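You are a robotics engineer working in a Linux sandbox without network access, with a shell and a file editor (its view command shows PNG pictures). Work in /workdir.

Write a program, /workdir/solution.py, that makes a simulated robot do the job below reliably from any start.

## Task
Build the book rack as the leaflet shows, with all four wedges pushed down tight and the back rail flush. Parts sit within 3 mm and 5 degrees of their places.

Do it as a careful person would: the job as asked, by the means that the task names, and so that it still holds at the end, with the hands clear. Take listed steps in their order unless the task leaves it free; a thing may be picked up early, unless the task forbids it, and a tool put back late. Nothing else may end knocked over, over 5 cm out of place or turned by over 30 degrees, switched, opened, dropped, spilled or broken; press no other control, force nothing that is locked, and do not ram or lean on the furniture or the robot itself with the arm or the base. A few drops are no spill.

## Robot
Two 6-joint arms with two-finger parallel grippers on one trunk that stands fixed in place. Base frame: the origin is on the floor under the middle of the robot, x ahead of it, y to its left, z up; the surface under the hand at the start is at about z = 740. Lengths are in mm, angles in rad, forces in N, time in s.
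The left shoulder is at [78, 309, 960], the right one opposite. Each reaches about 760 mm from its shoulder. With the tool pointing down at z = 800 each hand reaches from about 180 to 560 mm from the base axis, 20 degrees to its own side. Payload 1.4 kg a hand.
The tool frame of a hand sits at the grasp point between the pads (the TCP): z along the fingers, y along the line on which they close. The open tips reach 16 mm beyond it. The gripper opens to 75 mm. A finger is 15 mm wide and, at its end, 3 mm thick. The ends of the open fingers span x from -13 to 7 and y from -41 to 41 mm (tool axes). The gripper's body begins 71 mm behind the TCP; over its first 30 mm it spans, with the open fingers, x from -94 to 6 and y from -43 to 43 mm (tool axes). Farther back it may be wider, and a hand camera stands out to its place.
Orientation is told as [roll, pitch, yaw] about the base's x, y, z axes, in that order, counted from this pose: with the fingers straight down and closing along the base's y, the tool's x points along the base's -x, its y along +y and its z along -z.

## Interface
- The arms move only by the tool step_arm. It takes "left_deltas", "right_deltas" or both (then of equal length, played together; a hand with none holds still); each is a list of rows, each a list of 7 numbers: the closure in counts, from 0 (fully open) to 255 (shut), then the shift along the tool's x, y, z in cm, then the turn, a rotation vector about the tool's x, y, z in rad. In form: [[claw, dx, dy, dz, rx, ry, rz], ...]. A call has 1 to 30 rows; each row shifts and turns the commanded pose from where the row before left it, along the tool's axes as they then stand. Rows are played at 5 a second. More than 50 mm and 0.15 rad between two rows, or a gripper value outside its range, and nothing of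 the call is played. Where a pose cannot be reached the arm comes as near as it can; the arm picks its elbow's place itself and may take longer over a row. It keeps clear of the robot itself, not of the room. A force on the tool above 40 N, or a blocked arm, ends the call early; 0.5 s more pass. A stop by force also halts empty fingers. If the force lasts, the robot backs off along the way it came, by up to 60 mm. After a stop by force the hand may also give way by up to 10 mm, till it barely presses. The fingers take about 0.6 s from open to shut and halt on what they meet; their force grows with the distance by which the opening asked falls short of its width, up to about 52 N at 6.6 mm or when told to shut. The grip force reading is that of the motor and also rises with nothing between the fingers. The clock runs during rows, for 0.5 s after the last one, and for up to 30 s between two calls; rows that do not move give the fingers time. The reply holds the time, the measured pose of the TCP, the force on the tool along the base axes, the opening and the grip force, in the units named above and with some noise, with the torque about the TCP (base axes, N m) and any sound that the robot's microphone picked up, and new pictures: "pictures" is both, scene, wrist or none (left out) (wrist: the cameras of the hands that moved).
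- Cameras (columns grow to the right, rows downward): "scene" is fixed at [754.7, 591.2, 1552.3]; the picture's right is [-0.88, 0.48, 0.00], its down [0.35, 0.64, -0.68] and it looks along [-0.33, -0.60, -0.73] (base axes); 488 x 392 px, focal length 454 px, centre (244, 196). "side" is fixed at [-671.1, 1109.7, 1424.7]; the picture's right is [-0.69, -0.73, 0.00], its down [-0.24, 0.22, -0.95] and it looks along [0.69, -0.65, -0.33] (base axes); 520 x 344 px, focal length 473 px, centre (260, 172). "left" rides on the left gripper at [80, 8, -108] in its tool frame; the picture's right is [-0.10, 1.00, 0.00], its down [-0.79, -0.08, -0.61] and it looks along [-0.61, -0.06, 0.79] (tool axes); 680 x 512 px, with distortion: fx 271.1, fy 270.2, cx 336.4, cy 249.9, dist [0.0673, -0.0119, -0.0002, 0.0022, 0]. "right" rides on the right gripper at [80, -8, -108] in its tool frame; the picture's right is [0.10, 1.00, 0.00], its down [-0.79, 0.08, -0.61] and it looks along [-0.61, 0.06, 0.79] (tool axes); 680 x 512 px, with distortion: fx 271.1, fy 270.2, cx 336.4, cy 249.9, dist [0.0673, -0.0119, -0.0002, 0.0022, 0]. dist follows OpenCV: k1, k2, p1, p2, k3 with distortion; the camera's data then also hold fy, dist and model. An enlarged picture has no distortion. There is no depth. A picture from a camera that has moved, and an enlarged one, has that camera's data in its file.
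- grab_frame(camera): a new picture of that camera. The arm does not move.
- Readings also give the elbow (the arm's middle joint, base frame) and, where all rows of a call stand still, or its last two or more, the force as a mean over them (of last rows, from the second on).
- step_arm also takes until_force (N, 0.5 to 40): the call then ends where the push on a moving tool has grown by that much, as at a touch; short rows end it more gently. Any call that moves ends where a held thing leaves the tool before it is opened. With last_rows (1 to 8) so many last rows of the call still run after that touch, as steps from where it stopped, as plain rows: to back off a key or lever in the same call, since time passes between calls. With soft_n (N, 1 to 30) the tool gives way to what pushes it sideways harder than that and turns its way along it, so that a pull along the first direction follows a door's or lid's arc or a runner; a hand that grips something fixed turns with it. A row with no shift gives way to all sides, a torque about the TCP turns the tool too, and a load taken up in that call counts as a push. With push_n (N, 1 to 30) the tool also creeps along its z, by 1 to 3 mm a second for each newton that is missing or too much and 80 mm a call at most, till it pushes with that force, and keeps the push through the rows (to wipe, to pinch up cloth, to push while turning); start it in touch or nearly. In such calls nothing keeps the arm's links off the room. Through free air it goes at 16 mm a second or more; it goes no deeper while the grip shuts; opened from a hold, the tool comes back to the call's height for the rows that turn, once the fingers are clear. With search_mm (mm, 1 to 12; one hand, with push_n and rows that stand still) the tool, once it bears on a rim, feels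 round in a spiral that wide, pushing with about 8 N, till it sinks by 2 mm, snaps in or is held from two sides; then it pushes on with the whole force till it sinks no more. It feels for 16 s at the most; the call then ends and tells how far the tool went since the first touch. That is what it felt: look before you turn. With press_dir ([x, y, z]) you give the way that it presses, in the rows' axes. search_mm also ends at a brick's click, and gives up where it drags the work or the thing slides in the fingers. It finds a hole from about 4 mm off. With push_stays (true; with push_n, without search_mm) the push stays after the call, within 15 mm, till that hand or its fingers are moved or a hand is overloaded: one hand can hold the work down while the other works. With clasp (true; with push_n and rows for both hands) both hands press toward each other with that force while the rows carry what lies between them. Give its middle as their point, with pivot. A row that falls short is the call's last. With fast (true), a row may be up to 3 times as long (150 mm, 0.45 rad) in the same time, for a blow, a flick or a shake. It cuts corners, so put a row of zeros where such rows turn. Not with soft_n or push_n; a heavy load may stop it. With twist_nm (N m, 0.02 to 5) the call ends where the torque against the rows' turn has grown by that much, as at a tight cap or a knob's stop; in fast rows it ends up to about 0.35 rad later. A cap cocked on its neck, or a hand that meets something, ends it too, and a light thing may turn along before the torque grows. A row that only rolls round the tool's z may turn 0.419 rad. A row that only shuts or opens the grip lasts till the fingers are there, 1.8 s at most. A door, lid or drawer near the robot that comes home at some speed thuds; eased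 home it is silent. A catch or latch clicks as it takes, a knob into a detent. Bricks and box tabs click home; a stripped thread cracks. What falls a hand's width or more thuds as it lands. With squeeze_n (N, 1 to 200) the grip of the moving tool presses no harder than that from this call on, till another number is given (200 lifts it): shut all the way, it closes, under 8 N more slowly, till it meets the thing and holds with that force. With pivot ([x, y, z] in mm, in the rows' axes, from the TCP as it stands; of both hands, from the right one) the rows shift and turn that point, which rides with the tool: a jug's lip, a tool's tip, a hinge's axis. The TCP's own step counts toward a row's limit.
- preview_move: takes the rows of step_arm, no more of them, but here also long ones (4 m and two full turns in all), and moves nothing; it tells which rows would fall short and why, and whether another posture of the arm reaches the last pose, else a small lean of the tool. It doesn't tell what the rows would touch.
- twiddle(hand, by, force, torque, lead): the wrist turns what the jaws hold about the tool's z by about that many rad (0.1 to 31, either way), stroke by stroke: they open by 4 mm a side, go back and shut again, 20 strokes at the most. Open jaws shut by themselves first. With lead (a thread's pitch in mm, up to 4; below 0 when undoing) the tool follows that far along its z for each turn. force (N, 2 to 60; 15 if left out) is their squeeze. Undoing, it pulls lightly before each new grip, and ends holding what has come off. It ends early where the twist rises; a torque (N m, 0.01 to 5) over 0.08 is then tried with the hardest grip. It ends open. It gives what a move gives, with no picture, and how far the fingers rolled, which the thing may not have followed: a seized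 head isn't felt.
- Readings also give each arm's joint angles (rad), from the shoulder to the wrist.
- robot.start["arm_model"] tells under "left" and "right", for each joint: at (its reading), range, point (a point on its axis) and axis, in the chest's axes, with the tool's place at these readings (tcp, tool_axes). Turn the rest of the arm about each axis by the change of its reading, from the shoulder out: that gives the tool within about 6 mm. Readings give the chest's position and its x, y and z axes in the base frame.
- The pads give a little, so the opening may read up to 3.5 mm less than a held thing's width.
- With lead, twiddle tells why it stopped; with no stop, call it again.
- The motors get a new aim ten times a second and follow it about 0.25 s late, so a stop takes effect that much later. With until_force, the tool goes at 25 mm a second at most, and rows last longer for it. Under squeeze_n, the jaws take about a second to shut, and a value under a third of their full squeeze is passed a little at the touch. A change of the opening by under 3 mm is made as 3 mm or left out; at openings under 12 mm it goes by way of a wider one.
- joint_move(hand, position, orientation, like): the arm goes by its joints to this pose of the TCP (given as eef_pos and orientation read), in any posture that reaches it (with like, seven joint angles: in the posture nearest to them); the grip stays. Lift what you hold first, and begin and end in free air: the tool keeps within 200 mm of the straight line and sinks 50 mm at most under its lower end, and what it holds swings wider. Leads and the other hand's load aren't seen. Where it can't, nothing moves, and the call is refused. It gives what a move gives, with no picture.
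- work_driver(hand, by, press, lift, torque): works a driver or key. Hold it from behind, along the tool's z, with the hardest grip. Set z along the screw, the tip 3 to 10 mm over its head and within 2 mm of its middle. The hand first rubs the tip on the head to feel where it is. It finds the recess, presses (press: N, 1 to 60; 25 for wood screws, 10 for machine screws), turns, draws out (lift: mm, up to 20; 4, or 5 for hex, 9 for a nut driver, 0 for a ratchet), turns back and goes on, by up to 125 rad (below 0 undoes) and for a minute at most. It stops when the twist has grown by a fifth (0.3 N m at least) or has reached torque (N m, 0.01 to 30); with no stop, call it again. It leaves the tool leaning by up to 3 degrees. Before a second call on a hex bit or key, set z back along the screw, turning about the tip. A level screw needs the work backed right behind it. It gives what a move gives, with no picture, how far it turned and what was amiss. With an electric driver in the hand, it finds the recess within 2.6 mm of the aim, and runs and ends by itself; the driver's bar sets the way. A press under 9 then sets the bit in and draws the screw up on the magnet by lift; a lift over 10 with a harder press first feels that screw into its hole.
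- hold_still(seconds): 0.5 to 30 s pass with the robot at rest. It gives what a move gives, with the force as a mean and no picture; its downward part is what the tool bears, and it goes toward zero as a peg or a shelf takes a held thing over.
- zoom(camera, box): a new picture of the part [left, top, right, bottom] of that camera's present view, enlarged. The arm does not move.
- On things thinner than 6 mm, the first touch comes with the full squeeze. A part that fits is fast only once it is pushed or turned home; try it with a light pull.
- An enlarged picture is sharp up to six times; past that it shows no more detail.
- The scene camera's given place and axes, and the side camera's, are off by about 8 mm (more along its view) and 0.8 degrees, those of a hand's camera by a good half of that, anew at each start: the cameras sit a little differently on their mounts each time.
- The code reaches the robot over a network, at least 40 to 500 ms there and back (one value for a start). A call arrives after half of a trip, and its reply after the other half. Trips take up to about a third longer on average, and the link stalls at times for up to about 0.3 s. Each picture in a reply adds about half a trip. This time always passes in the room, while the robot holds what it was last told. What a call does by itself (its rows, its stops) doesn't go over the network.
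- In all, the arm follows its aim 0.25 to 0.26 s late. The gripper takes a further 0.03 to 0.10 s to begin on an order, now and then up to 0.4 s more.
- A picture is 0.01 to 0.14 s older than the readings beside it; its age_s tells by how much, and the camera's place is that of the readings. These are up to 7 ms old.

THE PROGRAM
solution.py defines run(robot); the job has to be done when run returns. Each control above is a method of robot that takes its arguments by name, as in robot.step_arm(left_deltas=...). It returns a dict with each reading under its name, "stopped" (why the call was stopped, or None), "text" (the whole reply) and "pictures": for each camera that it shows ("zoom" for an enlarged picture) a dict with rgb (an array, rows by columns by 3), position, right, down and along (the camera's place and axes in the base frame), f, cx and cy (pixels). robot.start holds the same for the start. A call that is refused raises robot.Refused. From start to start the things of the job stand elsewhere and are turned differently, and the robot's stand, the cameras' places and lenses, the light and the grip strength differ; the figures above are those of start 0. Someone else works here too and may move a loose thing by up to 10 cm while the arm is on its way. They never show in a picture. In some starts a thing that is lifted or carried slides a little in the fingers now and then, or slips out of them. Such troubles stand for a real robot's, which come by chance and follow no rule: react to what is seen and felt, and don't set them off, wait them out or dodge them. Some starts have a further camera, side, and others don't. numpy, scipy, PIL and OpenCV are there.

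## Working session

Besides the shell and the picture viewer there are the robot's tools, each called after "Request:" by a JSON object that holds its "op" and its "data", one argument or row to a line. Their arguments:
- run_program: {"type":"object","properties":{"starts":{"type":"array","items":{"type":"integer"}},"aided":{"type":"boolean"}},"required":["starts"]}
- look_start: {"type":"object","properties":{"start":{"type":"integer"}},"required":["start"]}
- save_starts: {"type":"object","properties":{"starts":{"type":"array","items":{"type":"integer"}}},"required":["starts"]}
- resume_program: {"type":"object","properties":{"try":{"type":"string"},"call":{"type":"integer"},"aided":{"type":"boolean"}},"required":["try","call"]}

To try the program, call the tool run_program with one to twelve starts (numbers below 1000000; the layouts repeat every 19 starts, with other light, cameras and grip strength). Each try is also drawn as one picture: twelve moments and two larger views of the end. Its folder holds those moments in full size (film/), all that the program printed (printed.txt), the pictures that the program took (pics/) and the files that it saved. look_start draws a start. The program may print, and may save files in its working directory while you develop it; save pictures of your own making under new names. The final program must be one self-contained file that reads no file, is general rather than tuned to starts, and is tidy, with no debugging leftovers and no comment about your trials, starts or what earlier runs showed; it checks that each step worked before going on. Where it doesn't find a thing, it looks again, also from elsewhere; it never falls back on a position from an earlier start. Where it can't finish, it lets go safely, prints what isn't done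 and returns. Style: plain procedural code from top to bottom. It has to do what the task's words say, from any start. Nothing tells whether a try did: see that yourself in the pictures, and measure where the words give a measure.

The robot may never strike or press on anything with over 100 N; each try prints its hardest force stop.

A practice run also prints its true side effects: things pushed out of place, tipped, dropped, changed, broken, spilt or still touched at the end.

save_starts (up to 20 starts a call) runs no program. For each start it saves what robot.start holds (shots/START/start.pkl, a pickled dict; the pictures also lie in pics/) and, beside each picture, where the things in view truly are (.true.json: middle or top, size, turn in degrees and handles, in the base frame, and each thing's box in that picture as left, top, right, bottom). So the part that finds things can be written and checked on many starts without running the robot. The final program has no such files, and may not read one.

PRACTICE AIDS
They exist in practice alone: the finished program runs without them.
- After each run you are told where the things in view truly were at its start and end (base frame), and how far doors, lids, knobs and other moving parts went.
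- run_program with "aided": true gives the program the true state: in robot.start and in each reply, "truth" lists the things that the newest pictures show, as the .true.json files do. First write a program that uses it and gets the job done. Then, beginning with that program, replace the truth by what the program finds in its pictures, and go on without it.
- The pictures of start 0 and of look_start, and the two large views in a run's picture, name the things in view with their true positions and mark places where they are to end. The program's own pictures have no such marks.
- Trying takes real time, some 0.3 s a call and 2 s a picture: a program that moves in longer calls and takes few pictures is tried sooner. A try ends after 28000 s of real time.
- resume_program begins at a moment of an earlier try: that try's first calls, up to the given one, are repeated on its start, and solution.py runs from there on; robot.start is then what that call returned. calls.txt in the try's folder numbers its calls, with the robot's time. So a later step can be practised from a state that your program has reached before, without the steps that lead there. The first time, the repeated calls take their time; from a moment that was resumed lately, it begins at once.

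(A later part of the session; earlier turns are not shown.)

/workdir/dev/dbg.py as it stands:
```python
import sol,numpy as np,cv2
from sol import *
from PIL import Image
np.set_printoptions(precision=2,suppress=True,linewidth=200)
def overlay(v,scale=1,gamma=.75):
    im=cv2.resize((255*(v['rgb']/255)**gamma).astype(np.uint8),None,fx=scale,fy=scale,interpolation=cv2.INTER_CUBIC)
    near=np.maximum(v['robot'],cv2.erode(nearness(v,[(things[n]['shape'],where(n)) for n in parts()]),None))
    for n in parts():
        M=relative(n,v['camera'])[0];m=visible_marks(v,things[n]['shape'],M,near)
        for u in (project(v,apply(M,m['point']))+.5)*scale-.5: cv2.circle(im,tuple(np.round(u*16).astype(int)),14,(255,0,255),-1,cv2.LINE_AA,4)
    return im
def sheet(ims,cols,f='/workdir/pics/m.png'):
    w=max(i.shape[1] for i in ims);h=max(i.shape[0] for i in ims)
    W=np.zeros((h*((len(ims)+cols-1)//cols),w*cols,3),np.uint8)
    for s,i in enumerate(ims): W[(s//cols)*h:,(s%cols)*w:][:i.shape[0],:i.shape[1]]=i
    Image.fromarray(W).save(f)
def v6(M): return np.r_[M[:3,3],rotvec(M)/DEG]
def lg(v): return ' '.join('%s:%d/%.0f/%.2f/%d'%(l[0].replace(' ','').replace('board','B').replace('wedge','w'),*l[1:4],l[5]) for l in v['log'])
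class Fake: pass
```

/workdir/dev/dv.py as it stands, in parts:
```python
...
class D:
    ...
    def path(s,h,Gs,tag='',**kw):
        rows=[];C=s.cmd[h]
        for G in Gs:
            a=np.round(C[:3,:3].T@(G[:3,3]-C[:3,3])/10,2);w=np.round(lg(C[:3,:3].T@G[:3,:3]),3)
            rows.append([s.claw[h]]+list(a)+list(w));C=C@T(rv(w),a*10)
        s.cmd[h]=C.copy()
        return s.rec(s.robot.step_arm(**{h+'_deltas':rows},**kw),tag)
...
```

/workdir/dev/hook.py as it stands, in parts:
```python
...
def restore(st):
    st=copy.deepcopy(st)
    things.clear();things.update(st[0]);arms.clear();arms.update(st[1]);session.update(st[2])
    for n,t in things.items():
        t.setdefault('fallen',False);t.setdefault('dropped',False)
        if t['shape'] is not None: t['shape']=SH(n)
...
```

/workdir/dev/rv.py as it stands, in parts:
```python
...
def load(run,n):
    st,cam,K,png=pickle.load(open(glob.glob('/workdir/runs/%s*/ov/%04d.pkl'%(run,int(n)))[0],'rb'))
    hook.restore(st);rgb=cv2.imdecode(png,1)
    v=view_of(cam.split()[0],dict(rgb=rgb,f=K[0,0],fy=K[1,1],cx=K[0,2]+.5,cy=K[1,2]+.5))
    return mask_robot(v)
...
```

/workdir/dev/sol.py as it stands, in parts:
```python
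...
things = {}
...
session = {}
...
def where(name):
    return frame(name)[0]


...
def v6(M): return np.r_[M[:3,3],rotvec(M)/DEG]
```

Request:
{"op": "run_program", "data": {
  "starts": [142,143,144,145,146,147,148,149,150,151,152,153]
}}

```text
start 142: the program ran to its end; ended at 935 s after 437 calls; force stops 0; side effects: none; picture: runs/038_start142/film.png
truly, at the start (base frame, mm): maple shelf middle [565.0, 182.0, 759.0], turned 134.0 degrees; walnut end board middle [565.0, 355.0, 806.0], turned -90.0 degrees; walnut end board middle [565.0, -215.0, 806.0], turned -90.0 degrees; cherry wedge middle [390.0, 360.0, 782.0], turned -90.0 degrees; cherry wedge middle [390.0, 310.0, 782.0], turned -90.0 degrees; cherry wedge middle [390.0, 260.0, 782.0], turned -90.0 degrees; cherry wedge middle [390.0, 210.0, 782.0], turned -90.0 degrees; cherry divider middle [565.0, -285.0, 793.0], turned -90.0 degrees; notched back rail middle [404.0, -173.0, 754.0], turned 78.0 degrees
truly, at the end (base frame, mm): maple shelf middle [401.0, -22.0, 759.0], turned 88.0 degrees; walnut end board middle [405.0, 95.0, 800.0], turned -92.0 degrees; walnut end board middle [397.0, -140.0, 800.0], turned -92.0 degrees; cherry wedge middle [428.0, -156.0, 784.0], turned -92.0 degrees; cherry wedge middle [363.0, -153.0, 783.0], turned -92.0 degrees; cherry wedge middle [437.0, 109.0, 783.0], turned -92.0 degrees; cherry wedge middle [373.0, 111.0, 783.0], turned -92.0 degrees; cherry divider middle [401.0, -22.0, 814.0], turned -92.0 degrees; notched back rail middle [449.0, -24.0, 846.0], turned 88.0 degrees; cherry cap middle [420.0, 590.0, 749.0], turned -90.0 degrees; notched strip middle [420.0, 700.0, 748.0], turned -90.0 degrees; grooved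 post middle [420.0, 830.0, 826.0], turned 180.0 degrees; cherry cap middle [475.0, 590.0, 749.0], turned -90.0 degrees
The book rack is built.

start 143: the program ran to its end; ended at 1117 s after 461 calls; force stops 0; side effects: none; picture: runs/038_start143/film.png
truly, at the start (base frame, mm): maple shelf middle [563.0, -43.0, 759.0], turned -55.0 degrees; walnut end board middle [565.0, 305.0, 806.0], turned -90.0 degrees; walnut end board middle [565.0, -265.0, 806.0], turned -90.0 degrees; cherry wedge middle [390.0, 310.0, 782.0], turned -90.0 degrees; cherry wedge middle [390.0, 260.0, 782.0], turned -90.0 degrees; cherry wedge middle [390.0, 210.0, 782.0], turned -90.0 degrees; cherry wedge middle [390.0, 160.0, 782.0], turned -90.0 degrees; cherry divider middle [565.0, -335.0, 793.0], turned -90.0 degrees; notched back rail middle [357.0, -125.0, 754.0], turned -102.0 degrees
truly, at the end (base frame, mm): maple shelf middle [397.0, -78.0, 759.0], turned -92.0 degrees; walnut end board middle [402.0, 40.0, 800.0], turned -92.0 degrees; walnut end board middle [393.0, -195.0, 800.0], turned -92.0 degrees; cherry wedge middle [425.0, -211.0, 783.0], turned -92.0 degrees; cherry wedge middle [360.0, -209.0, 784.0], turned 88.0 degrees; cherry wedge middle [434.0, 53.0, 783.0], turned -92.0 degrees; cherry wedge middle [371.0, 56.0, 784.0], turned -92.0 degrees; cherry divider middle [398.0, -77.0, 814.0], turned -92.0 degrees; notched back rail middle [446.0, -79.0, 846.0], turned -92.0 degrees; cherry cap middle [420.0, 540.0, 749.0], turned -90.0 degrees; notched strip middle [420.0, 650.0, 748.0], turned -90.0 degrees; grooved post middle [420.0, 780.0, 826.0], turned 180.0 degrees; cherry cap middle [475.0, 540.0, 749.0], turned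 -90.0 degrees; notched strip middle [475.0, 650.0, 748.0], turned -90.0 degrees
The book rack is built.

start 144: the program ran to its end; ended at 1235 s after 503 calls; force stops 0; side effects: none; picture: runs/038_start144/film.png
truly, at the start (base frame, mm): maple shelf middle [508.0, 88.0, 759.0], turned -101.0 degrees; walnut end board middle [515.0, 355.0, 806.0], turned -90.0 degrees; walnut end board middle [515.0, -215.0, 806.0], turned -90.0 degrees; cherry wedge middle [340.0, 360.0, 782.0], turned -90.0 degrees; cherry wedge middle [340.0, 310.0, 782.0], turned -90.0 degrees; cherry wedge middle [340.0, 260.0, 782.0], turned -90.0 degrees; cherry wedge middle [340.0, 210.0, 782.0], turned -90.0 degrees; cherry divider middle [515.0, -285.0, 793.0], turned -90.0 degrees; notched back rail middle [364.0, 11.0, 754.0], turned 86.0 degrees; cherry cap middle [370.0, 590.0, 749.0], turned -90.0 degrees
truly, at the end (base frame, mm): maple shelf middle [351.0, -21.0, 759.0], turned -90.0 degrees; walnut end board middle [351.0, 96.0, 800.0], turned -90.0 degrees; walnut end board middle [350.0, -139.0, 800.0], turned -90.0 degrees; cherry wedge middle [382.0, -154.0, 784.0], turned -90.0 degrees; cherry wedge middle [317.0, -154.0, 783.0], turned -90.0 degrees; cherry wedge middle [383.0, 111.0, 784.0], turned -90.0 degrees; cherry wedge middle [319.0, 111.0, 784.0], turned -90.0 degrees; cherry divider middle [351.0, -21.0, 814.0], turned -90.0 degrees; notched back rail middle [399.0, -21.0, 846.0], turned 90.0 degrees; cherry cap middle [370.0, 590.0, 749.0], turned -90.0 degrees; notched strip middle [370.0, 700.0, 748.0], turned -90.0 degrees; cherry cap middle [425.0, 590.0, 749.0], turned -90.0 degrees; grooved post middle [370.0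, 830.0, 826.0], turned 180.0 degrees; notched strip middle [425.0, 700.0, 748.0], turned -90.0 degrees
Trouble: the wedge 4 does not go in
The book rack is built.

start 145: the program ran to its end; ended at 988 s after 443 calls; force stops 0; side effects: none; picture: runs/038_start145/film.png
truly, at the start (base frame, mm): maple shelf middle [598.0, 53.0, 759.0], turned -113.0 degrees; walnut end board middle [565.0, 305.0, 806.0], turned -90.0 degrees; walnut end board middle [565.0, -265.0, 806.0], turned -90.0 degrees; cherry wedge middle [390.0, 310.0, 782.0], turned -90.0 degrees; cherry wedge middle [390.0, 260.0, 782.0], turned -90.0 degrees; cherry wedge middle [390.0, 210.0, 782.0], turned -90.0 degrees; cherry wedge middle [390.0, 160.0, 782.0], turned -90.0 degrees; cherry divider middle [565.0, -335.0, 793.0], turned -90.0 degrees; notched back rail middle [446.0, -80.0, 754.0], turned -89.0 degrees
truly, at the end (base frame, mm): maple shelf middle [401.0, -68.0, 759.0], turned -92.0 degrees; walnut end board middle [404.0, 50.0, 800.0], turned -92.0 degrees; walnut end board middle [398.0, -185.0, 800.0], turned -92.0 degrees; cherry wedge middle [429.0, -201.0, 783.0], turned -92.0 degrees; cherry wedge middle [365.0, -199.0, 784.0], turned 88.0 degrees; cherry wedge middle [436.0, 64.0, 783.0], turned -92.0 degrees; cherry wedge middle [372.0, 66.0, 784.0], turned -92.0 degrees; cherry divider middle [401.0, -68.0, 814.0], turned -91.0 degrees; notched back rail middle [449.0, -69.0, 846.0], turned -91.0 degrees; cherry cap middle [420.0, 540.0, 749.0], turned -90.0 degrees; notched strip middle [420.0, 650.0, 748.0], turned -90.0 degrees; grooved post middle [420.0, 780.0, 826.0], turned 180.0 degrees; cherry cap middle [475.0, 540.0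, 749.0], turned -90.0 degrees
The book rack is built.

start 146: the program ran to its end; ended at 903 s after 419 calls; force stops 0; side effects: none; picture: runs/038_start146/film.png
truly, at the start (base frame, mm): maple shelf middle [497.0, 34.0, 759.0], turned -88.0 degrees; walnut end board middle [515.0, 305.0, 806.0], turned -90.0 degrees; walnut end board middle [515.0, -265.0, 806.0], turned -90.0 degrees; cherry wedge middle [340.0, 310.0, 782.0], turned -90.0 degrees; cherry wedge middle [340.0, 260.0, 782.0], turned -90.0 degrees; cherry wedge middle [340.0, 210.0, 782.0], turned -90.0 degrees; cherry wedge middle [340.0, 160.0, 782.0], turned -90.0 degrees; cherry divider middle [515.0, -335.0, 793.0], turned -90.0 degrees; notched back rail middle [348.0, -238.0, 754.0], turned 113.0 degrees
truly, at the end (base frame, mm): maple shelf middle [350.0, -70.0, 759.0], turned -91.0 degrees; walnut end board middle [351.0, 47.0, 800.0], turned -91.0 degrees; walnut end board middle [348.0, -187.0, 800.0], turned -91.0 degrees; cherry wedge middle [380.0, -203.0, 784.0], turned -91.0 degrees; cherry wedge middle [316.0, -202.0, 784.0], turned -91.0 degrees; cherry wedge middle [384.0, 62.0, 783.0], turned -91.0 degrees; cherry wedge middle [320.0, 63.0, 783.0], turned -91.0 degrees; cherry divider middle [350.0, -70.0, 814.0], turned -91.0 degrees; notched back rail middle [398.0, -71.0, 846.0], turned -91.0 degrees; cherry cap middle [370.0, 540.0, 749.0], turned -90.0 degrees; notched strip middle [370.0, 650.0, 748.0], turned -90.0 degrees; grooved post middle [370.0, 780.0, 826.0], turned -180.0 degrees; cherry cap middle [425.0, 540.0, 749.0], turned -90.0 degrees; notched strip middle [425.0, 650.0, 748.0], turned -90.0 degrees; grooved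 post middle [435.0, 780.0, 826.0], turned 90.0 degrees
The book rack is built.

start 147: the program ran to its end; ended at 1036 s after 463 calls; force stops 0; side effects: none; picture: runs/038_start147/film.png
truly, at the start (base frame, mm): maple shelf middle [568.0, -21.0, 759.0], turned -71.0 degrees; walnut end board middle [565.0, 305.0, 806.0], turned -90.0 degrees; walnut end board middle [565.0, -265.0, 806.0], turned -90.0 degrees; cherry wedge middle [390.0, 310.0, 782.0], turned -90.0 degrees; cherry wedge middle [390.0, 260.0, 782.0], turned -90.0 degrees; cherry wedge middle [390.0, 210.0, 782.0], turned -90.0 degrees; cherry wedge middle [390.0, 160.0, 782.0], turned -90.0 degrees; cherry divider middle [565.0, -335.0, 793.0], turned -90.0 degrees; notched back rail middle [384.0, -147.0, 754.0], turned 79.0 degrees
truly, at the end (base frame, mm): maple shelf middle [394.0, -72.0, 759.0], turned -93.0 degrees; walnut end board middle [400.0, 45.0, 800.0], turned -93.0 degrees; walnut end board middle [389.0, -189.0, 800.0], turned -93.0 degrees; cherry wedge middle [420.0, -206.0, 783.0], turned -93.0 degrees; cherry wedge middle [356.0, -203.0, 783.0], turned 87.0 degrees; cherry wedge middle [432.0, 59.0, 783.0], turned -93.0 degrees; cherry wedge middle [368.0, 62.0, 783.0], turned -93.0 degrees; cherry divider middle [395.0, -72.0, 814.0], turned -92.0 degrees; notched back rail middle [443.0, -74.0, 846.0], turned 87.0 degrees; cherry cap middle [420.0, 540.0, 749.0], turned -90.0 degrees; notched strip middle [420.0, 650.0, 748.0], turned -90.0 degrees; grooved post middle [420.0, 780.0, 826.0], turned 180.0 degrees
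The book rack is built.

start 148: the program ran to its end; ended at 1047 s after 433 calls; force stops 0; side effects: none; picture: runs/038_start148/film.png
truly, at the start (base frame, mm): maple shelf middle [465.0, 176.0, 759.0], turned 87.0 degrees; walnut end board middle [515.0, 355.0, 806.0], turned -90.0 degrees; walnut end board middle [515.0, -215.0, 806.0], turned -90.0 degrees; cherry wedge middle [340.0, 360.0, 782.0], turned -90.0 degrees; cherry wedge middle [340.0, 310.0, 782.0], turned -90.0 degrees; cherry wedge middle [340.0, 260.0, 782.0], turned -90.0 degrees; cherry wedge middle [340.0, 210.0, 782.0], turned -90.0 degrees; cherry divider middle [515.0, -285.0, 793.0], turned -90.0 degrees; notched back rail middle [333.0, -169.0, 754.0], turned 107.0 degrees; cherry cap middle [370.0, 590.0, 749.0], turned -90.0 degrees; cherry cap middle [425.0, 590.0, 749.0], turned -90.0 degrees; cherry cap middle [480.0, 590.0, 749.0], turned -90.0 degrees; book rack leaflet middle [696.0, 104.0, 873.0], turned -83.0 degrees; cherry cap middle [535.0, 590.0, 749.0], turned -90.0 degrees
truly, at the end (base frame, mm): maple shelf middle [346.0, -23.0, 759.0], turned 90.0 degrees; walnut end board middle [347.0, 94.0, 800.0], turned -90.0 degrees; walnut end board middle [346.0, -140.0, 800.0], turned -90.0 degrees; cherry wedge middle [377.0, -156.0, 784.0], turned -90.0 degrees; cherry wedge middle [313.0, -155.0, 784.0], turned 90.0 degrees; cherry wedge middle [379.0, 109.0, 784.0], turned -90.0 degrees; cherry wedge middle [315.0, 110.0, 783.0], turned -90.0 degrees; cherry divider middle [347.0, -23.0, 814.0], turned -90.0 degrees; notched back rail middle [395.0, -23.0, 846.0], turned 90.0 degrees; cherry cap middle [370.0, 590.0, 749.0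], turned -90.0 degrees; notched strip middle [370.0, 700.0, 748.0], turned -90.0 degrees; grooved post middle [370.0, 830.0, 826.0], turned -180.0 degrees; cherry cap middle [425.0, 590.0, 749.0], turned -90.0 degrees; notched strip middle [425.0, 700.0, 748.0], turned -90.0 degrees; grooved post middle [435.0, 830.0, 826.0], turned 90.0 degrees; cherry cap middle [480.0, 590.0, 749.0], turned -90.0 degrees
The book rack is built.

start 149: the program ran to its end; ended at 942 s after 427 calls; force stops 0; side effects: none; picture: runs/038_start149/film.png
truly, at the start (base frame, mm): maple shelf middle [544.0, -61.0, 759.0], turned 108.0 degrees; walnut end board middle [515.0, 255.0, 806.0], turned -90.0 degrees; walnut end board middle [515.0, -315.0, 806.0], turned -90.0 degrees; cherry wedge middle [340.0, 260.0, 782.0], turned -90.0 degrees; cherry wedge middle [340.0, 210.0, 782.0], turned -90.0 degrees; cherry wedge middle [340.0, 160.0, 782.0], turned -90.0 degrees; cherry wedge middle [340.0, 110.0, 782.0], turned -90.0 degrees; cherry divider middle [515.0, -385.0, 793.0], turned -90.0 degrees; notched back rail middle [315.0, -62.0, 754.0], turned -74.0 degrees
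truly, at the end (base frame, mm): maple shelf middle [352.0, -120.0, 759.0], turned 91.0 degrees; walnut end board middle [350.0, -3.0, 800.0], turned -89.0 degrees; walnut end board middle [353.0, -238.0, 800.0], turned -89.0 degrees; cherry wedge middle [385.0, -252.0, 784.0], turned 91.0 degrees; cherry wedge middle [321.0, -253.0, 783.0], turned -89.0 degrees; cherry wedge middle [382.0, 13.0, 783.0], turned -89.0 degrees; cherry wedge middle [319.0, 12.0, 783.0], turned -89.0 degrees; cherry divider middle [352.0, -120.0, 814.0], turned -89.0 degrees; notched back rail middle [400.0, -119.0, 846.0], turned -89.0 degrees; grooved post middle [370.0, 730.0, 826.0], turned 180.0 degrees; notched strip middle [370.0, 600.0, 748.0], turned -90.0 degrees; cherry cap middle [370.0, 490.0, 749.0], turned -90.0 degrees; grooved post middle [435.0, 730.0, 826.0], turned 90.0 degrees; notched strip middle [425.0, 600.0, 748.0], turned -90.0 degrees; cherry cap middle [425.0, 490.0, 749.0], turned -90.0 degrees
The book rack is built.

start 150: the program ran to its end; ended at 1195 s after 461 calls; force stops 0; side effects: none; picture: runs/038_start150/film.png
truly, at the start (base frame, mm): maple shelf middle [569.0, 79.0, 759.0], turned 134.0 degrees; walnut end board middle [565.0, 305.0, 806.0], turned -90.0 degrees; walnut end board middle [565.0, -265.0, 806.0], turned -90.0 degrees; cherry wedge middle [390.0, 310.0, 782.0], turned -90.0 degrees; cherry wedge middle [390.0, 260.0, 782.0], turned -90.0 degrees; cherry wedge middle [390.0, 210.0, 782.0], turned -90.0 degrees; cherry wedge middle [390.0, 160.0, 782.0], turned -90.0 degrees; cherry divider middle [565.0, -335.0, 793.0], turned -90.0 degrees; notched back rail middle [355.0, -89.0, 754.0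], turned -97.0 degrees; cherry cap middle [420.0, 540.0, 749.0], turned -90.0 degrees; cherry cap middle [475.0, 540.0, 749.0], turned -90.0 degrees; cherry cap middle [530.0, 540.0, 749.0], turned -90.0 degrees
truly, at the end (base frame, mm): maple shelf middle [399.0, -69.0, 759.0], turned 90.0 degrees; walnut end board middle [400.0, 48.0, 800.0], turned -90.0 degrees; walnut end board middle [400.0, -187.0, 800.0], turned -90.0 degrees; cherry wedge middle [432.0, -202.0, 783.0], turned 90.0 degrees; cherry wedge middle [367.0, -202.0, 783.0], turned 90.0 degrees; cherry wedge middle [431.0, 63.0, 784.0], turned -90.0 degrees; cherry wedge middle [367.0, 63.0, 784.0], turned -90.0 degrees; cherry divider middle [400.0, -69.0, 814.0], turned -90.0 degrees; notched back rail middle [448.0, -69.0, 846.0], turned -90.0 degrees; cherry cap middle [420.0, 540.0, 749.0], turned -90.0 degrees; notched strip middle [420.0, 650.0, 748.0], turned -90.0 degrees; grooved post middle [420.0, 780.0, 826.0], turned -180.0 degrees; cherry cap middle [475.0, 540.0, 749.0], turned -90.0 degrees
The book rack is built.

start 151: the program ran to its end; ended at 1174 s after 460 calls; force stops 0; side effects: none; picture: runs/038_start151/film.png
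truly, at the start (base frame, mm): maple shelf middle [548.0, 151.0, 759.0], turned -73.0 degrees; walnut end board middle [515.0, 405.0, 806.0], turned -90.0 degrees; walnut end board middle [515.0, -165.0, 806.0], turned -90.0 degrees; cherry wedge middle [340.0, 410.0, 782.0], turned -90.0 degrees; cherry wedge middle [340.0, 360.0, 782.0], turned -90.0 degrees; cherry wedge middle [340.0, 310.0, 782.0], turned -90.0 degrees; cherry wedge middle [340.0, 260.0, 782.0], turned -90.0 degrees; cherry divider middle [515.0, -235.0, 793.0], turned -90.0 degrees; notched back rail middle [345.0, -11.0, 754.0], turned 114.0 degrees
truly, at the end (base frame, mm): maple shelf middle [352.0, 29.0, 759.0], turned -91.0 degrees; walnut end board middle [354.0, 146.0, 800.0], turned -91.0 degrees; walnut end board middle [351.0, -88.0, 800.0], turned -91.0 degrees; cherry wedge middle [382.0, -104.0, 784.0], turned -91.0 degrees; cherry wedge middle [318.0, -103.0, 784.0], turned 89.0 degrees; cherry wedge middle [386.0, 161.0, 783.0], turned -91.0 degrees; cherry wedge middle [322.0, 162.0, 784.0], turned -91.0 degrees; cherry divider middle [353.0, 29.0, 814.0], turned -91.0 degrees; notched back rail middle [401.0, 28.0, 846.0], turned 89.0 degrees; cherry cap middle [370.0, 640.0, 749.0], turned -90.0 degrees; cherry cap middle [425.0, 640.0, 749.0], turned -90.0 degrees; grooved post middle [370.0, 880.0, 826.0], turned -180.0 degrees; cherry cap middle [480.0, 640.0, 749.0], turned -90.0 degrees
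The book rack is built.

start 152: the program ran to its end; ended at 1114 s after 437 calls; force stops 0; side effects: none; picture: runs/038_start152/film.png
truly, at the start (base frame, mm): maple shelf middle [577.0, -40.0, 759.0], turned 57.0 degrees; walnut end board middle [565.0, 255.0, 806.0], turned -90.0 degrees; walnut end board middle [565.0, -315.0, 806.0], turned -90.0 degrees; cherry wedge middle [390.0, 260.0, 782.0], turned -90.0 degrees; cherry wedge middle [390.0, 210.0, 782.0], turned -90.0 degrees; cherry wedge middle [390.0, 160.0, 782.0], turned -90.0 degrees; cherry wedge middle [390.0, 110.0, 782.0], turned -90.0 degrees; cherry divider middle [565.0, -385.0, 793.0], turned -90.0 degrees; notched back rail middle [377.0, -312.0, 754.0], turned -108.0 degrees; cherry cap middle [420.0, 490.0, 749.0], turned -90.0 degrees; cherry cap middle [475.0, 490.0, 749.0], turned -90.0 degrees; notched strip middle [420.0, 600.0, 748.0], turned -90.0 degrees; cherry cap middle [530.0, 490.0, 749.0], turned -90.0 degrees; notched strip middle [475.0, 600.0, 748.0], turned -90.0 degrees; grooved post middle [420.0, 730.0, 826.0], turned 180.0 degrees; notched strip middle [530.0, 600.0, 748.0], turned -90.0 degrees
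truly, at the end (base frame, mm): maple shelf middle [397.0, -119.0, 759.0], turned 90.0 degrees; walnut end board middle [397.0, -1.0, 800.0], turned -90.0 degrees; walnut end board middle [396.0, -236.0, 800.0], turned -90.0 degrees; cherry wedge middle [427.0, -251.0, 784.0], turned 90.0 degrees; cherry wedge middle [363.0, -251.0, 783.0], turned -90.0 degrees; cherry wedge middle [429.0, 14.0, 783.0], turned -90.0 degrees; cherry wedge middle [365.0, 14.0, 783.0], turned -90.0 degrees; cherry divider middle [397.0, -119.0, 814.0], turned -90.0 degrees; notched back rail middle [445.0, -119.0, 846.0], turned -90.0 degrees; grooved post middle [420.0, 730.0, 826.0], turned 180.0 degrees; notched strip middle [420.0, 600.0, 748.0], turned -90.0 degrees; cherry cap middle [420.0, 490.0, 749.0], turned -90.0 degrees; notched strip middle [475.0, 600.0, 748.0], turned -90.0 degrees; grooved post middle [485.0, 730.0, 826.0], turned 90.0 degrees; cherry cap middle [475.0, 490.0, 749.0], turned -90.0 degrees
The book rack is built.

start 153: the program ran to its end; ended at 1081 s after 464 calls; force stops 0; side effects: none; picture: runs/038_start153/film.png
truly, at the start (base frame, mm): maple shelf middle [554.0, 58.0, 759.0], turned 85.0 degrees; walnut end board middle [565.0, 355.0, 806.0], turned -90.0 degrees; walnut end board middle [565.0, -215.0, 806.0], turned -90.0 degrees; cherry wedge middle [390.0, 360.0, 782.0], turned -90.0 degrees; cherry wedge middle [390.0, 310.0, 782.0], turned -90.0 degrees; cherry wedge middle [390.0, 260.0, 782.0], turned -90.0 degrees; cherry wedge middle [390.0, 210.0, 782.0], turned -90.0 degrees; cherry divider middle [565.0, -285.0, 793.0], turned -90.0 degrees; notched back rail middle [398.0, -60.0, 754.0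], turned 91.0 degrees
truly, at the end (base frame, mm): maple shelf middle [406.0, -15.0, 759.0], turned 89.0 degrees; walnut end board middle [408.0, 102.0, 800.0], turned -91.0 degrees; walnut end board middle [403.0, -133.0, 800.0], turned -91.0 degrees; cherry wedge middle [434.0, -149.0, 783.0], turned 89.0 degrees; cherry wedge middle [370.0, -147.0, 783.0], turned 89.0 degrees; cherry wedge middle [440.0, 116.0, 784.0], turned -91.0 degrees; cherry wedge middle [377.0, 118.0, 783.0], turned -91.0 degrees; cherry divider middle [406.0, -15.0, 814.0], turned -91.0 degrees; notched back rail middle [454.0, -17.0, 846.0], turned 89.0 degrees; cherry cap middle [420.0, 590.0, 749.0], turned -90.0 degrees; notched strip middle [420.0, 700.0, 748.0], turned -90.0 degrees; cherry cap middle [475.0, 590.0, 749.0], turned -90.0 degrees
The book rack is built.
```

View /workdir/runs/038_start144/film.png

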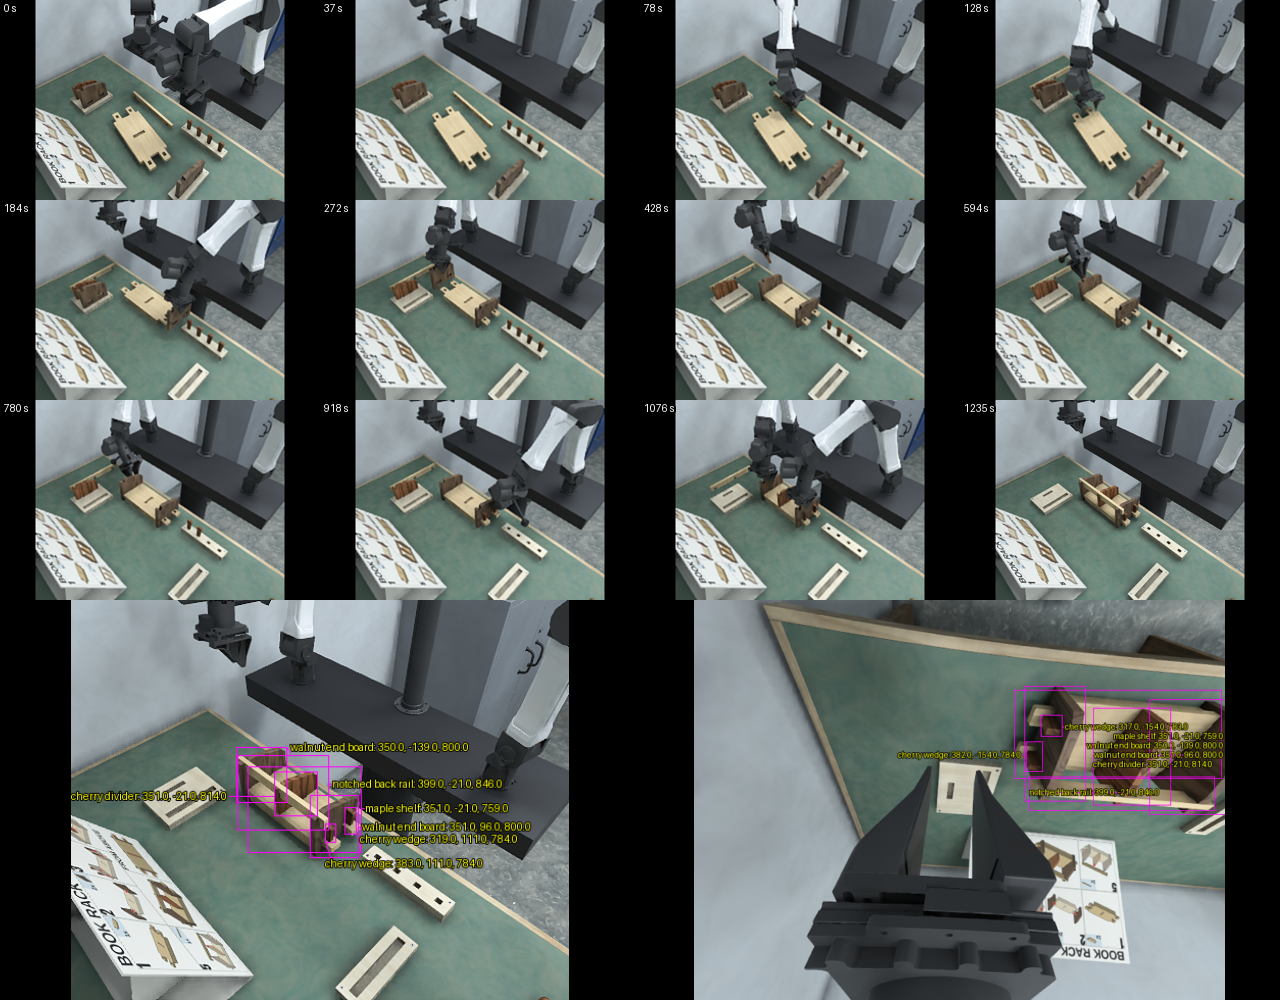

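```bash
cd /workdir; rm -rf dev/src_038; cp -r src dev/src_038; ls runs/038_start144 runs/038_start144/film | head -40; du -sh runs; df -h /workdir | tail -1
```

```text
runs/038_start144:
calls.txt
film
film.png
pics
printed.txt
solution.py

runs/038_start144/film:
00_0s.png
01_37s.png
02_78s.png
03_128s.png
04_184s.png
05_272s.png
06_428s.png
07_594s.png
08_780s.png
09_918s.png
10_1076s.png
11_1235s.png
6.2G	runs
/dev/vda        252G  7.7G   74G  10% /
```

```bash
cd /workdir; for r in runs/028_* runs/032_* runs/033_* runs/038_*; do echo "$r: $(grep -a Trouble $r/printed.txt | tr '\n' ';' | cut -c1-400)"; done; cat dev/hook.py; cat dev/drop.py
```

```text
runs/028_start100: 
runs/028_start102: 
runs/028_start104: Trouble: the shelf is not where it was;Trouble: the left board is not up to the shoulder;
runs/028_start112: 
runs/028_start113: Trouble: the rail is not where it was;
runs/028_start115: Trouble: the rail does not go in;Trouble: the rail does not go in;Trouble: the rail does not go in;Trouble: the rail does not go in;Trouble: the right hand has no clear way;Trouble: the right hand has no clear way;Trouble: the right hand has no clear way;Trouble: the right hand has no clear way;
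runs/028_start116: Trouble: the shelf is not where it was;
runs/028_start117: 
runs/028_start120: 
runs/032_start121: 
runs/032_start122: 
runs/032_start123: 
runs/032_start124: 
runs/032_start125: Trouble: the right hand was stopped: row 12 (row 12: the arm would meet the other arm; short by 3.0 mm and 0.017 rad);
runs/032_start126: 
runs/032_start127: Trouble: the right board is not where it was;
runs/032_start128: 
runs/032_start129: 
runs/033_start130: 
runs/033_start131: 
runs/033_start132: 
runs/033_start133: 
runs/033_start134: 
runs/033_start135: 
runs/033_start136: 
runs/033_start137: Trouble: the right hand was stopped: stopped in row 9 (right hand): the held thing left the tool; the commanded pose is now the measured one;Trouble: no hand can reach the rail;Trouble: no hand can reach the rail;Trouble: no hand can reach the rail;
runs/033_start138: Trouble: the rail is not where it was;Trouble: the rail is not where it was;Trouble: the rail is not where it was;Trouble: the rail is not where it was;
runs/033_start139: 
runs/033_start140: Trouble: the right hand was stopped: stopped in row 7 (right hand): the held thing left the tool; the commanded pose is now the measured one;
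runs/033_start141: 
runs/038_start142: 
runs/038_start143: 
runs/038_start144: Trouble: the wedge 4 does not go in;
runs/038_start145: 
runs/038_start146: 
runs/038_start147: 
runs/038_start148: 
runs/038_start149: 
runs/038_start150: 
runs/038_start151: 
runs/038_start152: 
runs/038_start153: 
"""dev harness: logs, overlays, checkpoints"""
import sys,pickle,time,os,traceback,copy
import sol,dbg,numpy as np,cv2
from sol import *
from dbg import v6,lg
class Rec:
    def __init__(s,robot,n=0): s.robot=robot;s.start=robot.start;s.n=n;s.t=0;s.pics=0;s.last=robot.start;s.log=[]
    def __getattr__(s,k):
        f=getattr(s.robot,k)
        if k=='Refused' or not callable(f): return f
        def g(**kw):
            r=f(**kw);s.n+=1;s.t=r.get('t',s.t);s.pics+=len(r.get('pictures',{}))
            if 't' in r:
                s.last=r;s.log.append((s.n,k,kw,{a:b for a,b in r.items() if a not in('pictures','text')},{h:dict(c=arms[h]['command'],aim=arms[h]['aim']) for h in arms}))
            if r.get('stopped'): dev('STOPPED',k,r['stopped'])
            for a,b in r.items():
                if 'sound' in a.lower() or 'hear' in a.lower() or 'micro' in a.lower(): dev('SOUND',a,b)
            if 'truth' in r: s.truth=r['truth']
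            return r
        return g
R=None;T0=time.time()
def dev(*a):
    with open('dev.txt','a') as f: print('%d %.0f'%(R.n,R.t),*[round(x,2) if isinstance(x,float) else (np.array(x) if isinstance(x,tuple) else x) for x in a],file=f)
def state(): return copy.deepcopy((things,arms,{k:v for k,v in session.items() if k not in('robot','view','dev','checkpoint')}))
def restore(st):
    st=copy.deepcopy(st)
    things.clear();things.update(st[0]);arms.clear();arms.update(st[1]);session.update(st[2])
    for n,t in things.items():
        t.setdefault('fallen',False);t.setdefault('dropped',False)
        if t['shape'] is not None: t['shape']=SH(n)
def SH(n): return sol.KIT[n][0] if n in sol.KIT else {'shelf':sol.SHELF,'rail':sol.RAIL,'stands':sol.STANDS}[n]
def slim():
    st=({n:dict(t,shape=None if t['shape'] is None else 1) for n,t in things.items()},arms,{k:v for k,v in session.items() if k not in('robot','view','dev','checkpoint')})
    return copy.deepcopy(st)
def checkpoint(tag=''):
    os.makedirs('ck',exist_ok=True);pickle.dump(slim(),open('ck/%04d.pkl'%R.n,'wb'));dev('CHECKPOINT',tag,'real %.0f'%(time.time()-T0))
def install(robot,ck=None):
    global R
    R=Rec(robot,int(os.path.basename(ck)[:4]) if ck else 0);session['dev']=dev;session['checkpoint']=checkpoint;os.makedirs('ov',exist_ok=True)
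    ph,ma,fi=sol.photograph,sol.match_all,sol.find
    def save(v):
        cv2.imwrite('ov/%04d.jpg'%R.n,dbg.overlay(v)[...,::-1],[1,88]);dev('see',v['camera'],lg(v));v['log']=[]
    def keep(v): pickle.dump((slim(),v['camera'],v['K'],cv2.imencode('.png',v['rgb'])[1]),open('ov/%04d.pkl'%R.n,'wb'))
    def match_all(v,*a,**k): keep(v);r=ma(v,*a,**k);save(v);return r
    def find(v,*a,**k): keep(v);r=fi(v,*a,**k);save(v);return r
    sol.match_all,sol.find=match_all,find
    if ck:
        restore(pickle.load(open(ck,'rb')));session['robot']=R
    return R
def finish():
    pickle.dump(R.log,open('log.pkl','wb'));print('calls',R.n,'pics',R.pics,'t',R.t,'real %.0f'%(time.time()-T0))
"""practice only: lets a carried part fall at a random point of its way"""
import sol,hook,numpy as np
from sol import *
def arm(plan,seed,tilt=True):
    """plan: {name: [which long move of the part, counted over the run]}"""
    dice=np.random.default_rng(seed);count={};tr=sol.travel;snd=sol.send
    def fall(h,name):
        hook.dev('DROP',name,hook.v6(where(name)))
        set_claw(h,70);arms[h]['holds']=None;lift(h,60);set_claw(h,0);arms[h]['holds']=name;arms[h]['aim']=arms[h]['q']
        raise Trouble('dropped '+name)
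    def travel(hand,goal):
        name=arms[hand]['holds']
        if name in plan and not things[name]['fallen']:
            count[name]=count.get(name,0)+1
            if count[name] in plan[name]:
                if name!='rail':
                    for _ in range(200):
                        y=-170 if hand=='left' else -400
                        M=where('stands')@shift(dice.uniform(-20,0),y+dice.uniform(-25,25),25)@turn(z=yaw_of(where(name))+dice.uniform(-35,35))@turn(x=14*SIDE[hand]*dice.choice([1,1]),y=20*dice.uniform(-1,1)*(name in WEDGES))
                        if strain(hand,grip_for(hand,M))<1: break
                    tr(hand,grip_for(hand,M));fall(hand,name)
                def cut(h,c):
                    sol.send=snd
                    k=max(2,int(len(c)*dice.uniform(.1,.75)));snd(h,c[:k]+c[k-1:k]*2)
                    arms[h]['aim']=arms[h]['q'];M=where(name)
                    glide(h,shift(z=10)@M@turn(y=15*dice.choice([-1,1]))@inv(M)@where(h))
                    fall(h,name)
                sol.send=cut
        try: tr(hand,goal)
        finally: sol.send=snd
    sol.travel=travel
```

```bash
cd /workdir; cat dev/slides.py; python3 dev/slides.py runs/028_* runs/032_* runs/033_* 2>&1 | tail -40; for r in 037_start138 037_start124 037_start129; do echo == $r; grep -v ' see \| settle ' runs/$r/dev.txt | cut -c1-170 | head -24; done
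```

```text
import sys,glob,pickle
sys.path.insert(0,'/workdir/dev')
import numpy as np
np.set_printoptions(precision=0,suppress=True,linewidth=200)
import sol
from sol import *
for run in sorted(sum([glob.glob('runs/%s*'%a) for a in sys.argv[1:]],[])):
    first={};out={}
    for f in sorted(glob.glob(run+'/ov/*.pkl')):
        th=pickle.load(open(f,'rb'))[0][0]
        now={n:inv(t['pose']) for n,t in th.items() if t['parent'] in HANDS and n in SHAPES}
        first={n:first.get(n,(int(f[-8:-4]),now[n])) for n in now}
        for n in now:
            d,a=apart(now[n],first[n][1])
            if d>7 or a>6: out.setdefault((n,first[n][0]),[int(f[-8:-4]),0])[1]=str((now[n]-first[n][1])[:3,3])+' %.0fdeg'%a
    print(run[5:],out)
== 037_start138
22 66 CHECKPOINT find the kit real 81
22 66 grip rail 0.64 right 0
29 82 grasp error [ 0.16  1.05 -0.89 -0.23  0.19  0.04]
30 83 closed 11.5 [-0.19  1.13 -0.92 -0.29  0.07 -0.06]
35 95 DROP rail [ 394.25 -204.09  928.4    -3.63  -13.82  -33.58]
36 96 SOUND heard thud
38 101 TROUBLE dropped rail
38 101 CHECKPOINT trouble real 127
46 122 TROUBLE no hand can reach the rail
46 122 CHECKPOINT trouble real 150
52 139 TROUBLE no hand can reach the rail
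52 139 CHECKPOINT trouble real 169
== 037_start124
21 57 CHECKPOINT find the kit real 66
21 57 grip rail 0.63 right 0
28 74 grasp error [-1.34  0.4  -1.09 -0.1   0.15 -0.05]
29 76 closed 11.5 [-1.29  0.28 -1.12  0.02  0.08 -0.05]
34 86 DROP rail [ 365.84 -131.01  825.16    1.92   14.05  -11.57]
37 92 TROUBLE dropped rail
37 92 CHECKPOINT trouble real 112
46 114 shelf off 166.63 35.29
46 114 grip shelf 1.13 left 0
53 136 grasp error [-1.31 -0.53 -2.05  0.06 -0.25  0.08]
54 138 closed 27.7 [-1.22 -0.84 -2.07  0.06 -0.25  0.08]
61 156 dragged [-2.81 -0.62 -0.   -0.1   0.48 -0.01]
67 169 shelf off 2.29 0.21
67 169 TROUBLE no hand can reach the rail
67 169 CHECKPOINT trouble real 205
73 179 shelf off 5.55 0.34
73 179 TROUBLE no hand can reach the rail
73 179 CHECKPOINT trouble real 218
== 037_start129
26 78 CHECKPOINT find the kit real 93
26 78 grip rail 0.64 right 0
33 96 grasp error [ 0.2   1.9   0.   -0.26  0.2   0.11]
34 98 closed 11.6 [ 0.32  1.64 -0.14 -0.14  0.2   0.11]
39 108 DROP rail [ 329.05 -174.25  873.73    2.61  -14.95   15.82]
40 110 SOUND heard thud
42 115 TROUBLE dropped rail
42 115 CHECKPOINT trouble real 140
50 138 shelf off 228.41 2.98
50 138 grip shelf 0.0 right 0
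57 159 grasp error [-0.36  0.57 -0.87 -0.48 -0.04  0.27]
58 161 closed 27.8 [-0.69  0.18 -1.05 -0.39 -0.03  0.22]
61 174 dragged [ 2.01  1.67  1.47  0.59 -0.03 -0.4 ]
66 185 shelf off 2.65 0.57
66 185 grip rail 1.21 right 0
73 204 grasp error [ 0.3   0.86 -0.04 -0.13  0.1  -0.03]
74 206 closed 27.0 [ 0.67  0.59 -0.46 -0.02  0.1  -0.02]
76 209 TROUBLE there is no place to hand the rail over
76 209 CHECKPOINT trouble real 248
86 242 TROUBLE there is no place to hand the rail over
86 242 CHECKPOINT trouble real 295
88 243 spot [ 460.87 -410.1   746.    -69.28  -69.28  -69.28]
95 266 stood [-0.78 -1.2  -1.44 -0.18 -0.13  0.05]
```

```bash
cd /workdir; python3 dev/slides.py 028 032 033 2>&1 | tail -32; cat dev/rv.py dev/dbg.py; cat > /tmp/a.py <<'E'
import sys,pickle;sys.path.insert(0,'/workdir/dev')
import numpy as np;np.set_printoptions(precision=1,suppress=True,linewidth=200)
import sol,hook
from sol import *
for r,n in (('037_start138',46),('037_start124',67),('037_start129',76)):
    hook.restore(pickle.load(open('/workdir/runs/%s/ck/%04d.pkl'%(r,n),'rb')))
    print(r,v6(where('rail')),things['rail']['fallen'],v6(where('shelf')),v6(where('stands')), np.sqrt(np.diag(session['cov'])[things['rail']['at']])*[1,1,1,57,57,57])
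E
python3 /tmp/a.py; grep -a "" runs/037_start138/dev.txt | sed -n '30,60p' | cut -c1-220
```

```text
028_start100 {}
028_start102 {('right board', 126): [127, '[ 1.  0. 19.] 0deg']}
028_start104 {('right board', 179): [180, '[-2.  0. 21.] 2deg'], ('divider', 418): [422, '[3. 0. 6.] 2deg'], ('rail', 456): [457, '[-0.  2. 15.] 1deg']}
028_start112 {}
028_start113 {('divider', 368): [369, '[ 1.  0. 23.] 1deg']}
028_start115 {('rail', 384): [422, '[-0. -6.  3.] 54deg']}
028_start116 {('rail', 432): [456, '[-0.  0. -3.] 10deg']}
028_start117 {('rail', 407): [423, '[-0. -1. -2.] 9deg']}
028_start120 {}
032_start121 {}
032_start122 {}
032_start123 {}
032_start124 {}
032_start125 {('rail', 457): [458, '[ 0.  3. 14.] 2deg']}
032_start126 {('divider', 358): [359, '[ 3. -0. 26.] 5deg']}
032_start127 {('right board', 119): [120, '[ 5.  1. 21.] 0deg']}
032_start128 {('rail', 453): [454, '[ 0. -1.  3.] 7deg']}
032_start129 {}
033_start130 {}
033_start131 {}
033_start132 {}
033_start133 {}
033_start134 {}
033_start135 {}
033_start136 {}
033_start137 {}
033_start138 {}
033_start139 {}
033_start140 {('divider', 379): [380, '[ 2.  0. 18.] 4deg']}
033_start141 {}
"""re-match a saved view: rv.py run call [x0 y0 x1 y1 scale]"""
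import sys,pickle;sys.path.insert(0,'/workdir/dev')
import sol,dbg,hook,glob
from sol import *
def load(run,n):
    st,cam,K,png=pickle.load(open(glob.glob('/workdir/runs/%s*/ov/%04d.pkl'%(run,int(n)))[0],'rb'))
    hook.restore(st);rgb=cv2.imdecode(png,1)
    v=view_of(cam.split()[0],dict(rgb=rgb,f=K[0,0],fy=K[1,1],cx=K[0,2]+.5,cy=K[1,2]+.5))
    return mask_robot(v)
if __name__=='__main__':
    ims=[]
    for a in sys.argv[2:]:
        a=[int(x) for x in a.split(',')]
        v=load(sys.argv[1],a[0]);match_all(v);print(dbg.lg(v))
        if len(a)>1:
            s=a[5];ims.append(dbg.overlay(v,s)[a[2]*s:a[4]*s,a[1]*s:a[3]*s])
        else: ims.append(dbg.overlay(v))
    dbg.sheet(ims,min(2,len(ims)))
import sol,numpy as np,cv2
from sol import *
from PIL import Image
np.set_printoptions(precision=2,suppress=True,linewidth=200)
def overlay(v,scale=1,gamma=.75):
    im=cv2.resize((255*(v['rgb']/255)**gamma).astype(np.uint8),None,fx=scale,fy=scale,interpolation=cv2.INTER_CUBIC)
    near=np.maximum(v['robot'],cv2.erode(nearness(v,[(things[n]['shape'],where(n)) for n in parts()]),None))
    for n in parts():
        M=relative(n,v['camera'])[0];m=visible_marks(v,things[n]['shape'],M,near)
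        for u in (project(v,apply(M,m['point']))+.5)*scale-.5: cv2.circle(im,tuple(np.round(u*16).astype(int)),14,(255,0,255),-1,cv2.LINE_AA,4)
    return im
def sheet(ims,cols,f='/workdir/pics/m.png'):
    w=max(i.shape[1] for i in ims);h=max(i.shape[0] for i in ims)
    W=np.zeros((h*((len(ims)+cols-1)//cols),w*cols,3),np.uint8)
    for s,i in enumerate(ims): W[(s//cols)*h:,(s%cols)*w:][:i.shape[0],:i.shape[1]]=i
    Image.fromarray(W).save(f)
def v6(M): return np.r_[M[:3,3],rotvec(M)/DEG]
def lg(v): return ' '.join('%s:%d/%.0f/%.2f/%d'%(l[0].replace(' ','').replace('board','B').replace('wedge','w'),*l[1:4],l[5]) for l in v['log'])
class Fake: pass
037_start138 [ 358.68 -193.85  722.35   -1.46    0.22  -34.48] False [531.62 113.68 739.63   0.04  -0.03 -17.6 ] [571.15 303.97 740.23   0.    -0.04   0.18] [4.67 5.46 4.74 0.36 0.53 0.38]
037_start124 [ 359.03 -127.32  743.91   -4.13  -89.43   -3.63] True [398.26 -81.19 740.08  -0.11   0.04  -0.13] [562.26 295.54 740.05  -0.03  -0.06  -0.5 ] [0.41 2.5  2.5  0.27 0.43 0.08]
037_start129 [ 377.07 -166.36  775.6     9.13  -88.47   10.99] True [340.55 -26.56 739.83   0.07   0.08  -1.21] [508.8  345.02 740.18  -0.02  -0.01  -0.82] [1.27 1.04 0.55 0.7  0.7  1.19]
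46 122 see scene camera rail:138/4/0.96/6 rail:138/4/0.96/6
46 122 TROUBLE no hand can reach the rail
46 122 CHECKPOINT trouble real 150
50 132 see left camera shelf:345/3/0.92/0 leftB:139/0/0.92/2 stands:121/0/0.97/1 rightB:66/0/0.93/1 rail:85/1/0.98/18 divider:28/0/0.96/0 w1:17/0/0.95/1
52 139 see scene camera shelf:112/0/0.98/0 rightB:118/0/0.90/1 stands:90/0/0.99/0 divider:61/0/0.94/2
52 139 see scene camera rail:139/4/0.96/5 rail:139/4/0.96/5
52 139 TROUBLE no hand can reach the rail
52 139 CHECKPOINT trouble real 169
```

```bash
cd /workdir; cat > /tmp/a.py <<'E'
import sys,pickle;sys.path.insert(0,'/workdir/dev')
import numpy as np;np.set_printoptions(precision=1,suppress=True,linewidth=200)
for r in ('033_start137','033_start140'):
    L=pickle.load(open('/workdir/runs/%s/log.pkl'%r,'rb'))
    i=[k for k,l in enumerate(L) if l[3].get('stopped')][0]
    print(r)
    for l in L[i-4:i+2]:
        a=l[3];print(l[0],l[1],len(l[2].get('right_deltas',[])),a['t'],a['right_eef_pos'],a['right_opening'],a['right_finger_force'],a.get('heard'),a.get('stopped'))
E
python3 /tmp/a.py; grep -v ' see \| settle ' runs/033_start140/dev.txt | cut -c1-150 | head -16; ls runs | tr '\n' ' '
```

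```text
033_start137
30 step_arm 9 74.6 [603.0, -74.8, 761.2] 35.9 0.1 None None
31 step_arm 3 76.0 [603.1, -74.5, 761.4] 11.5 58.2 None None
32 step_arm 1 76.8 [603.0, -74.3, 761.5] 11.5 58.3 None None
33 step_arm 9 79.2 [602.4, -75.6, 790.2] 11.5 58.3 None None
35 step_arm 30 85.5 [561.0, -89.1, 887.9] 0.0 44.7 None stopped in row 9 (right hand): the held thing left the tool; the commanded pose is now the measured one
36 step_arm 0 86.3 [561.0, -89.1, 887.7] 0.0 44.6 None None
033_start140
22 step_arm 1 55.1 [340.3, -30.0, 760.1] 11.6 52.8 None None
23 step_arm 9 57.6 [339.3, -32.3, 796.1] 11.6 52.7 None None
25 step_arm 30 67.4 [410.5, -266.7, 940.0] 11.6 52.4 None None
26 step_arm 14 70.9 [408.4, -281.7, 794.6] 11.2 52.7 None None
28 step_arm 11 73.8 [423.2, -279.6, 783.0] 0.0 41.0 None stopped in row 7 (right hand): the held thing left the tool; the commanded pose is now the measured one
29 step_arm 0 74.7 [423.2, -279.6, 783.1] 0.0 40.6 None None
13 34 CHECKPOINT find the kit real 68
13 34 grip rail 0.4 right 0
20 53 grasp error [ 0.19  1.58 -0.23 -0.12  0.24 -0.16]
21 54 closed 11.6 [ 0.11  1.14 -0.3  -0.13  0.13 -0.16]
28 74 STOPPED step_arm stopped in row 7 (right hand): the held thing left the tool; the commanded pose is now the measured one
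28 74 TROUBLE the right hand was stopped: stopped in row 7 (right hand): the held thing left the tool; the commanded pose is now the measured one
28 74 CHECKPOINT trouble real 167
53 149 CHECKPOINT clear the rail away real 265
53 149 shelf off 239.98 18.99
53 149 grip shelf 0.24 left 0
61 173 grasp error [ 0.14 -0.69 -0.54  0.13 -0.17 -0.12]
62 174 closed 27.7 [ 0.03 -0.63 -0.41  0.07 -0.17 -0.12]
66 184 dragged [ 0.77 -0.61  0.4  -0.31 -0.24 -0.01]
72 199 shelf off 1.08 0.31
72 199 CHECKPOINT set the shelf in place real 315
72 199 shelf off 3.59 0.48
002_start9 003_start9 004_start9 005_start0 006_start11 006_start8 007_start8 008_start11 008_start8 009_start8 010_start8 011_start16 011_start3 012_start16 012_start3 013_start16 013_start3 014_start3 015_start3 016_start3 017_start3 018_start16 018_start3 018_start7 019_start16 020_start16 021_start16 022_start16 023_start16 024_start16 025_start16 026_start16 027_start100 027_start102 027_start104 027_start110 027_start95 027_start99 028_start100 028_start102 028_start104 028_start112 028_start113 028_start115 028_start116 028_start117 028_start120 029_start115 030_start115 031_start115 032_start121 032_start122 032_start123 032_start124 032_start125 032_start126 032_start127 032_start128 032_start129 033_start130 033_start131 033_start132 033_start133 033_start134 033_start135 033_start136 033_start137 033_start138 033_start139 033_start140 033_start141 034_start137 035_start137 036_start121 036_start122 036_start123 036_start124 036_start129 036_start130 036_start131 036_start138 037_start121 037_start122 037_start123 037_start124 037_start129 037_start130 037_start131 037_start138 038_start142 038_start143 038_start144 038_start145 038_start146 038_start147 038_start148 038_start149 038_start150 038_start151 038_start152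 038_start153 
```

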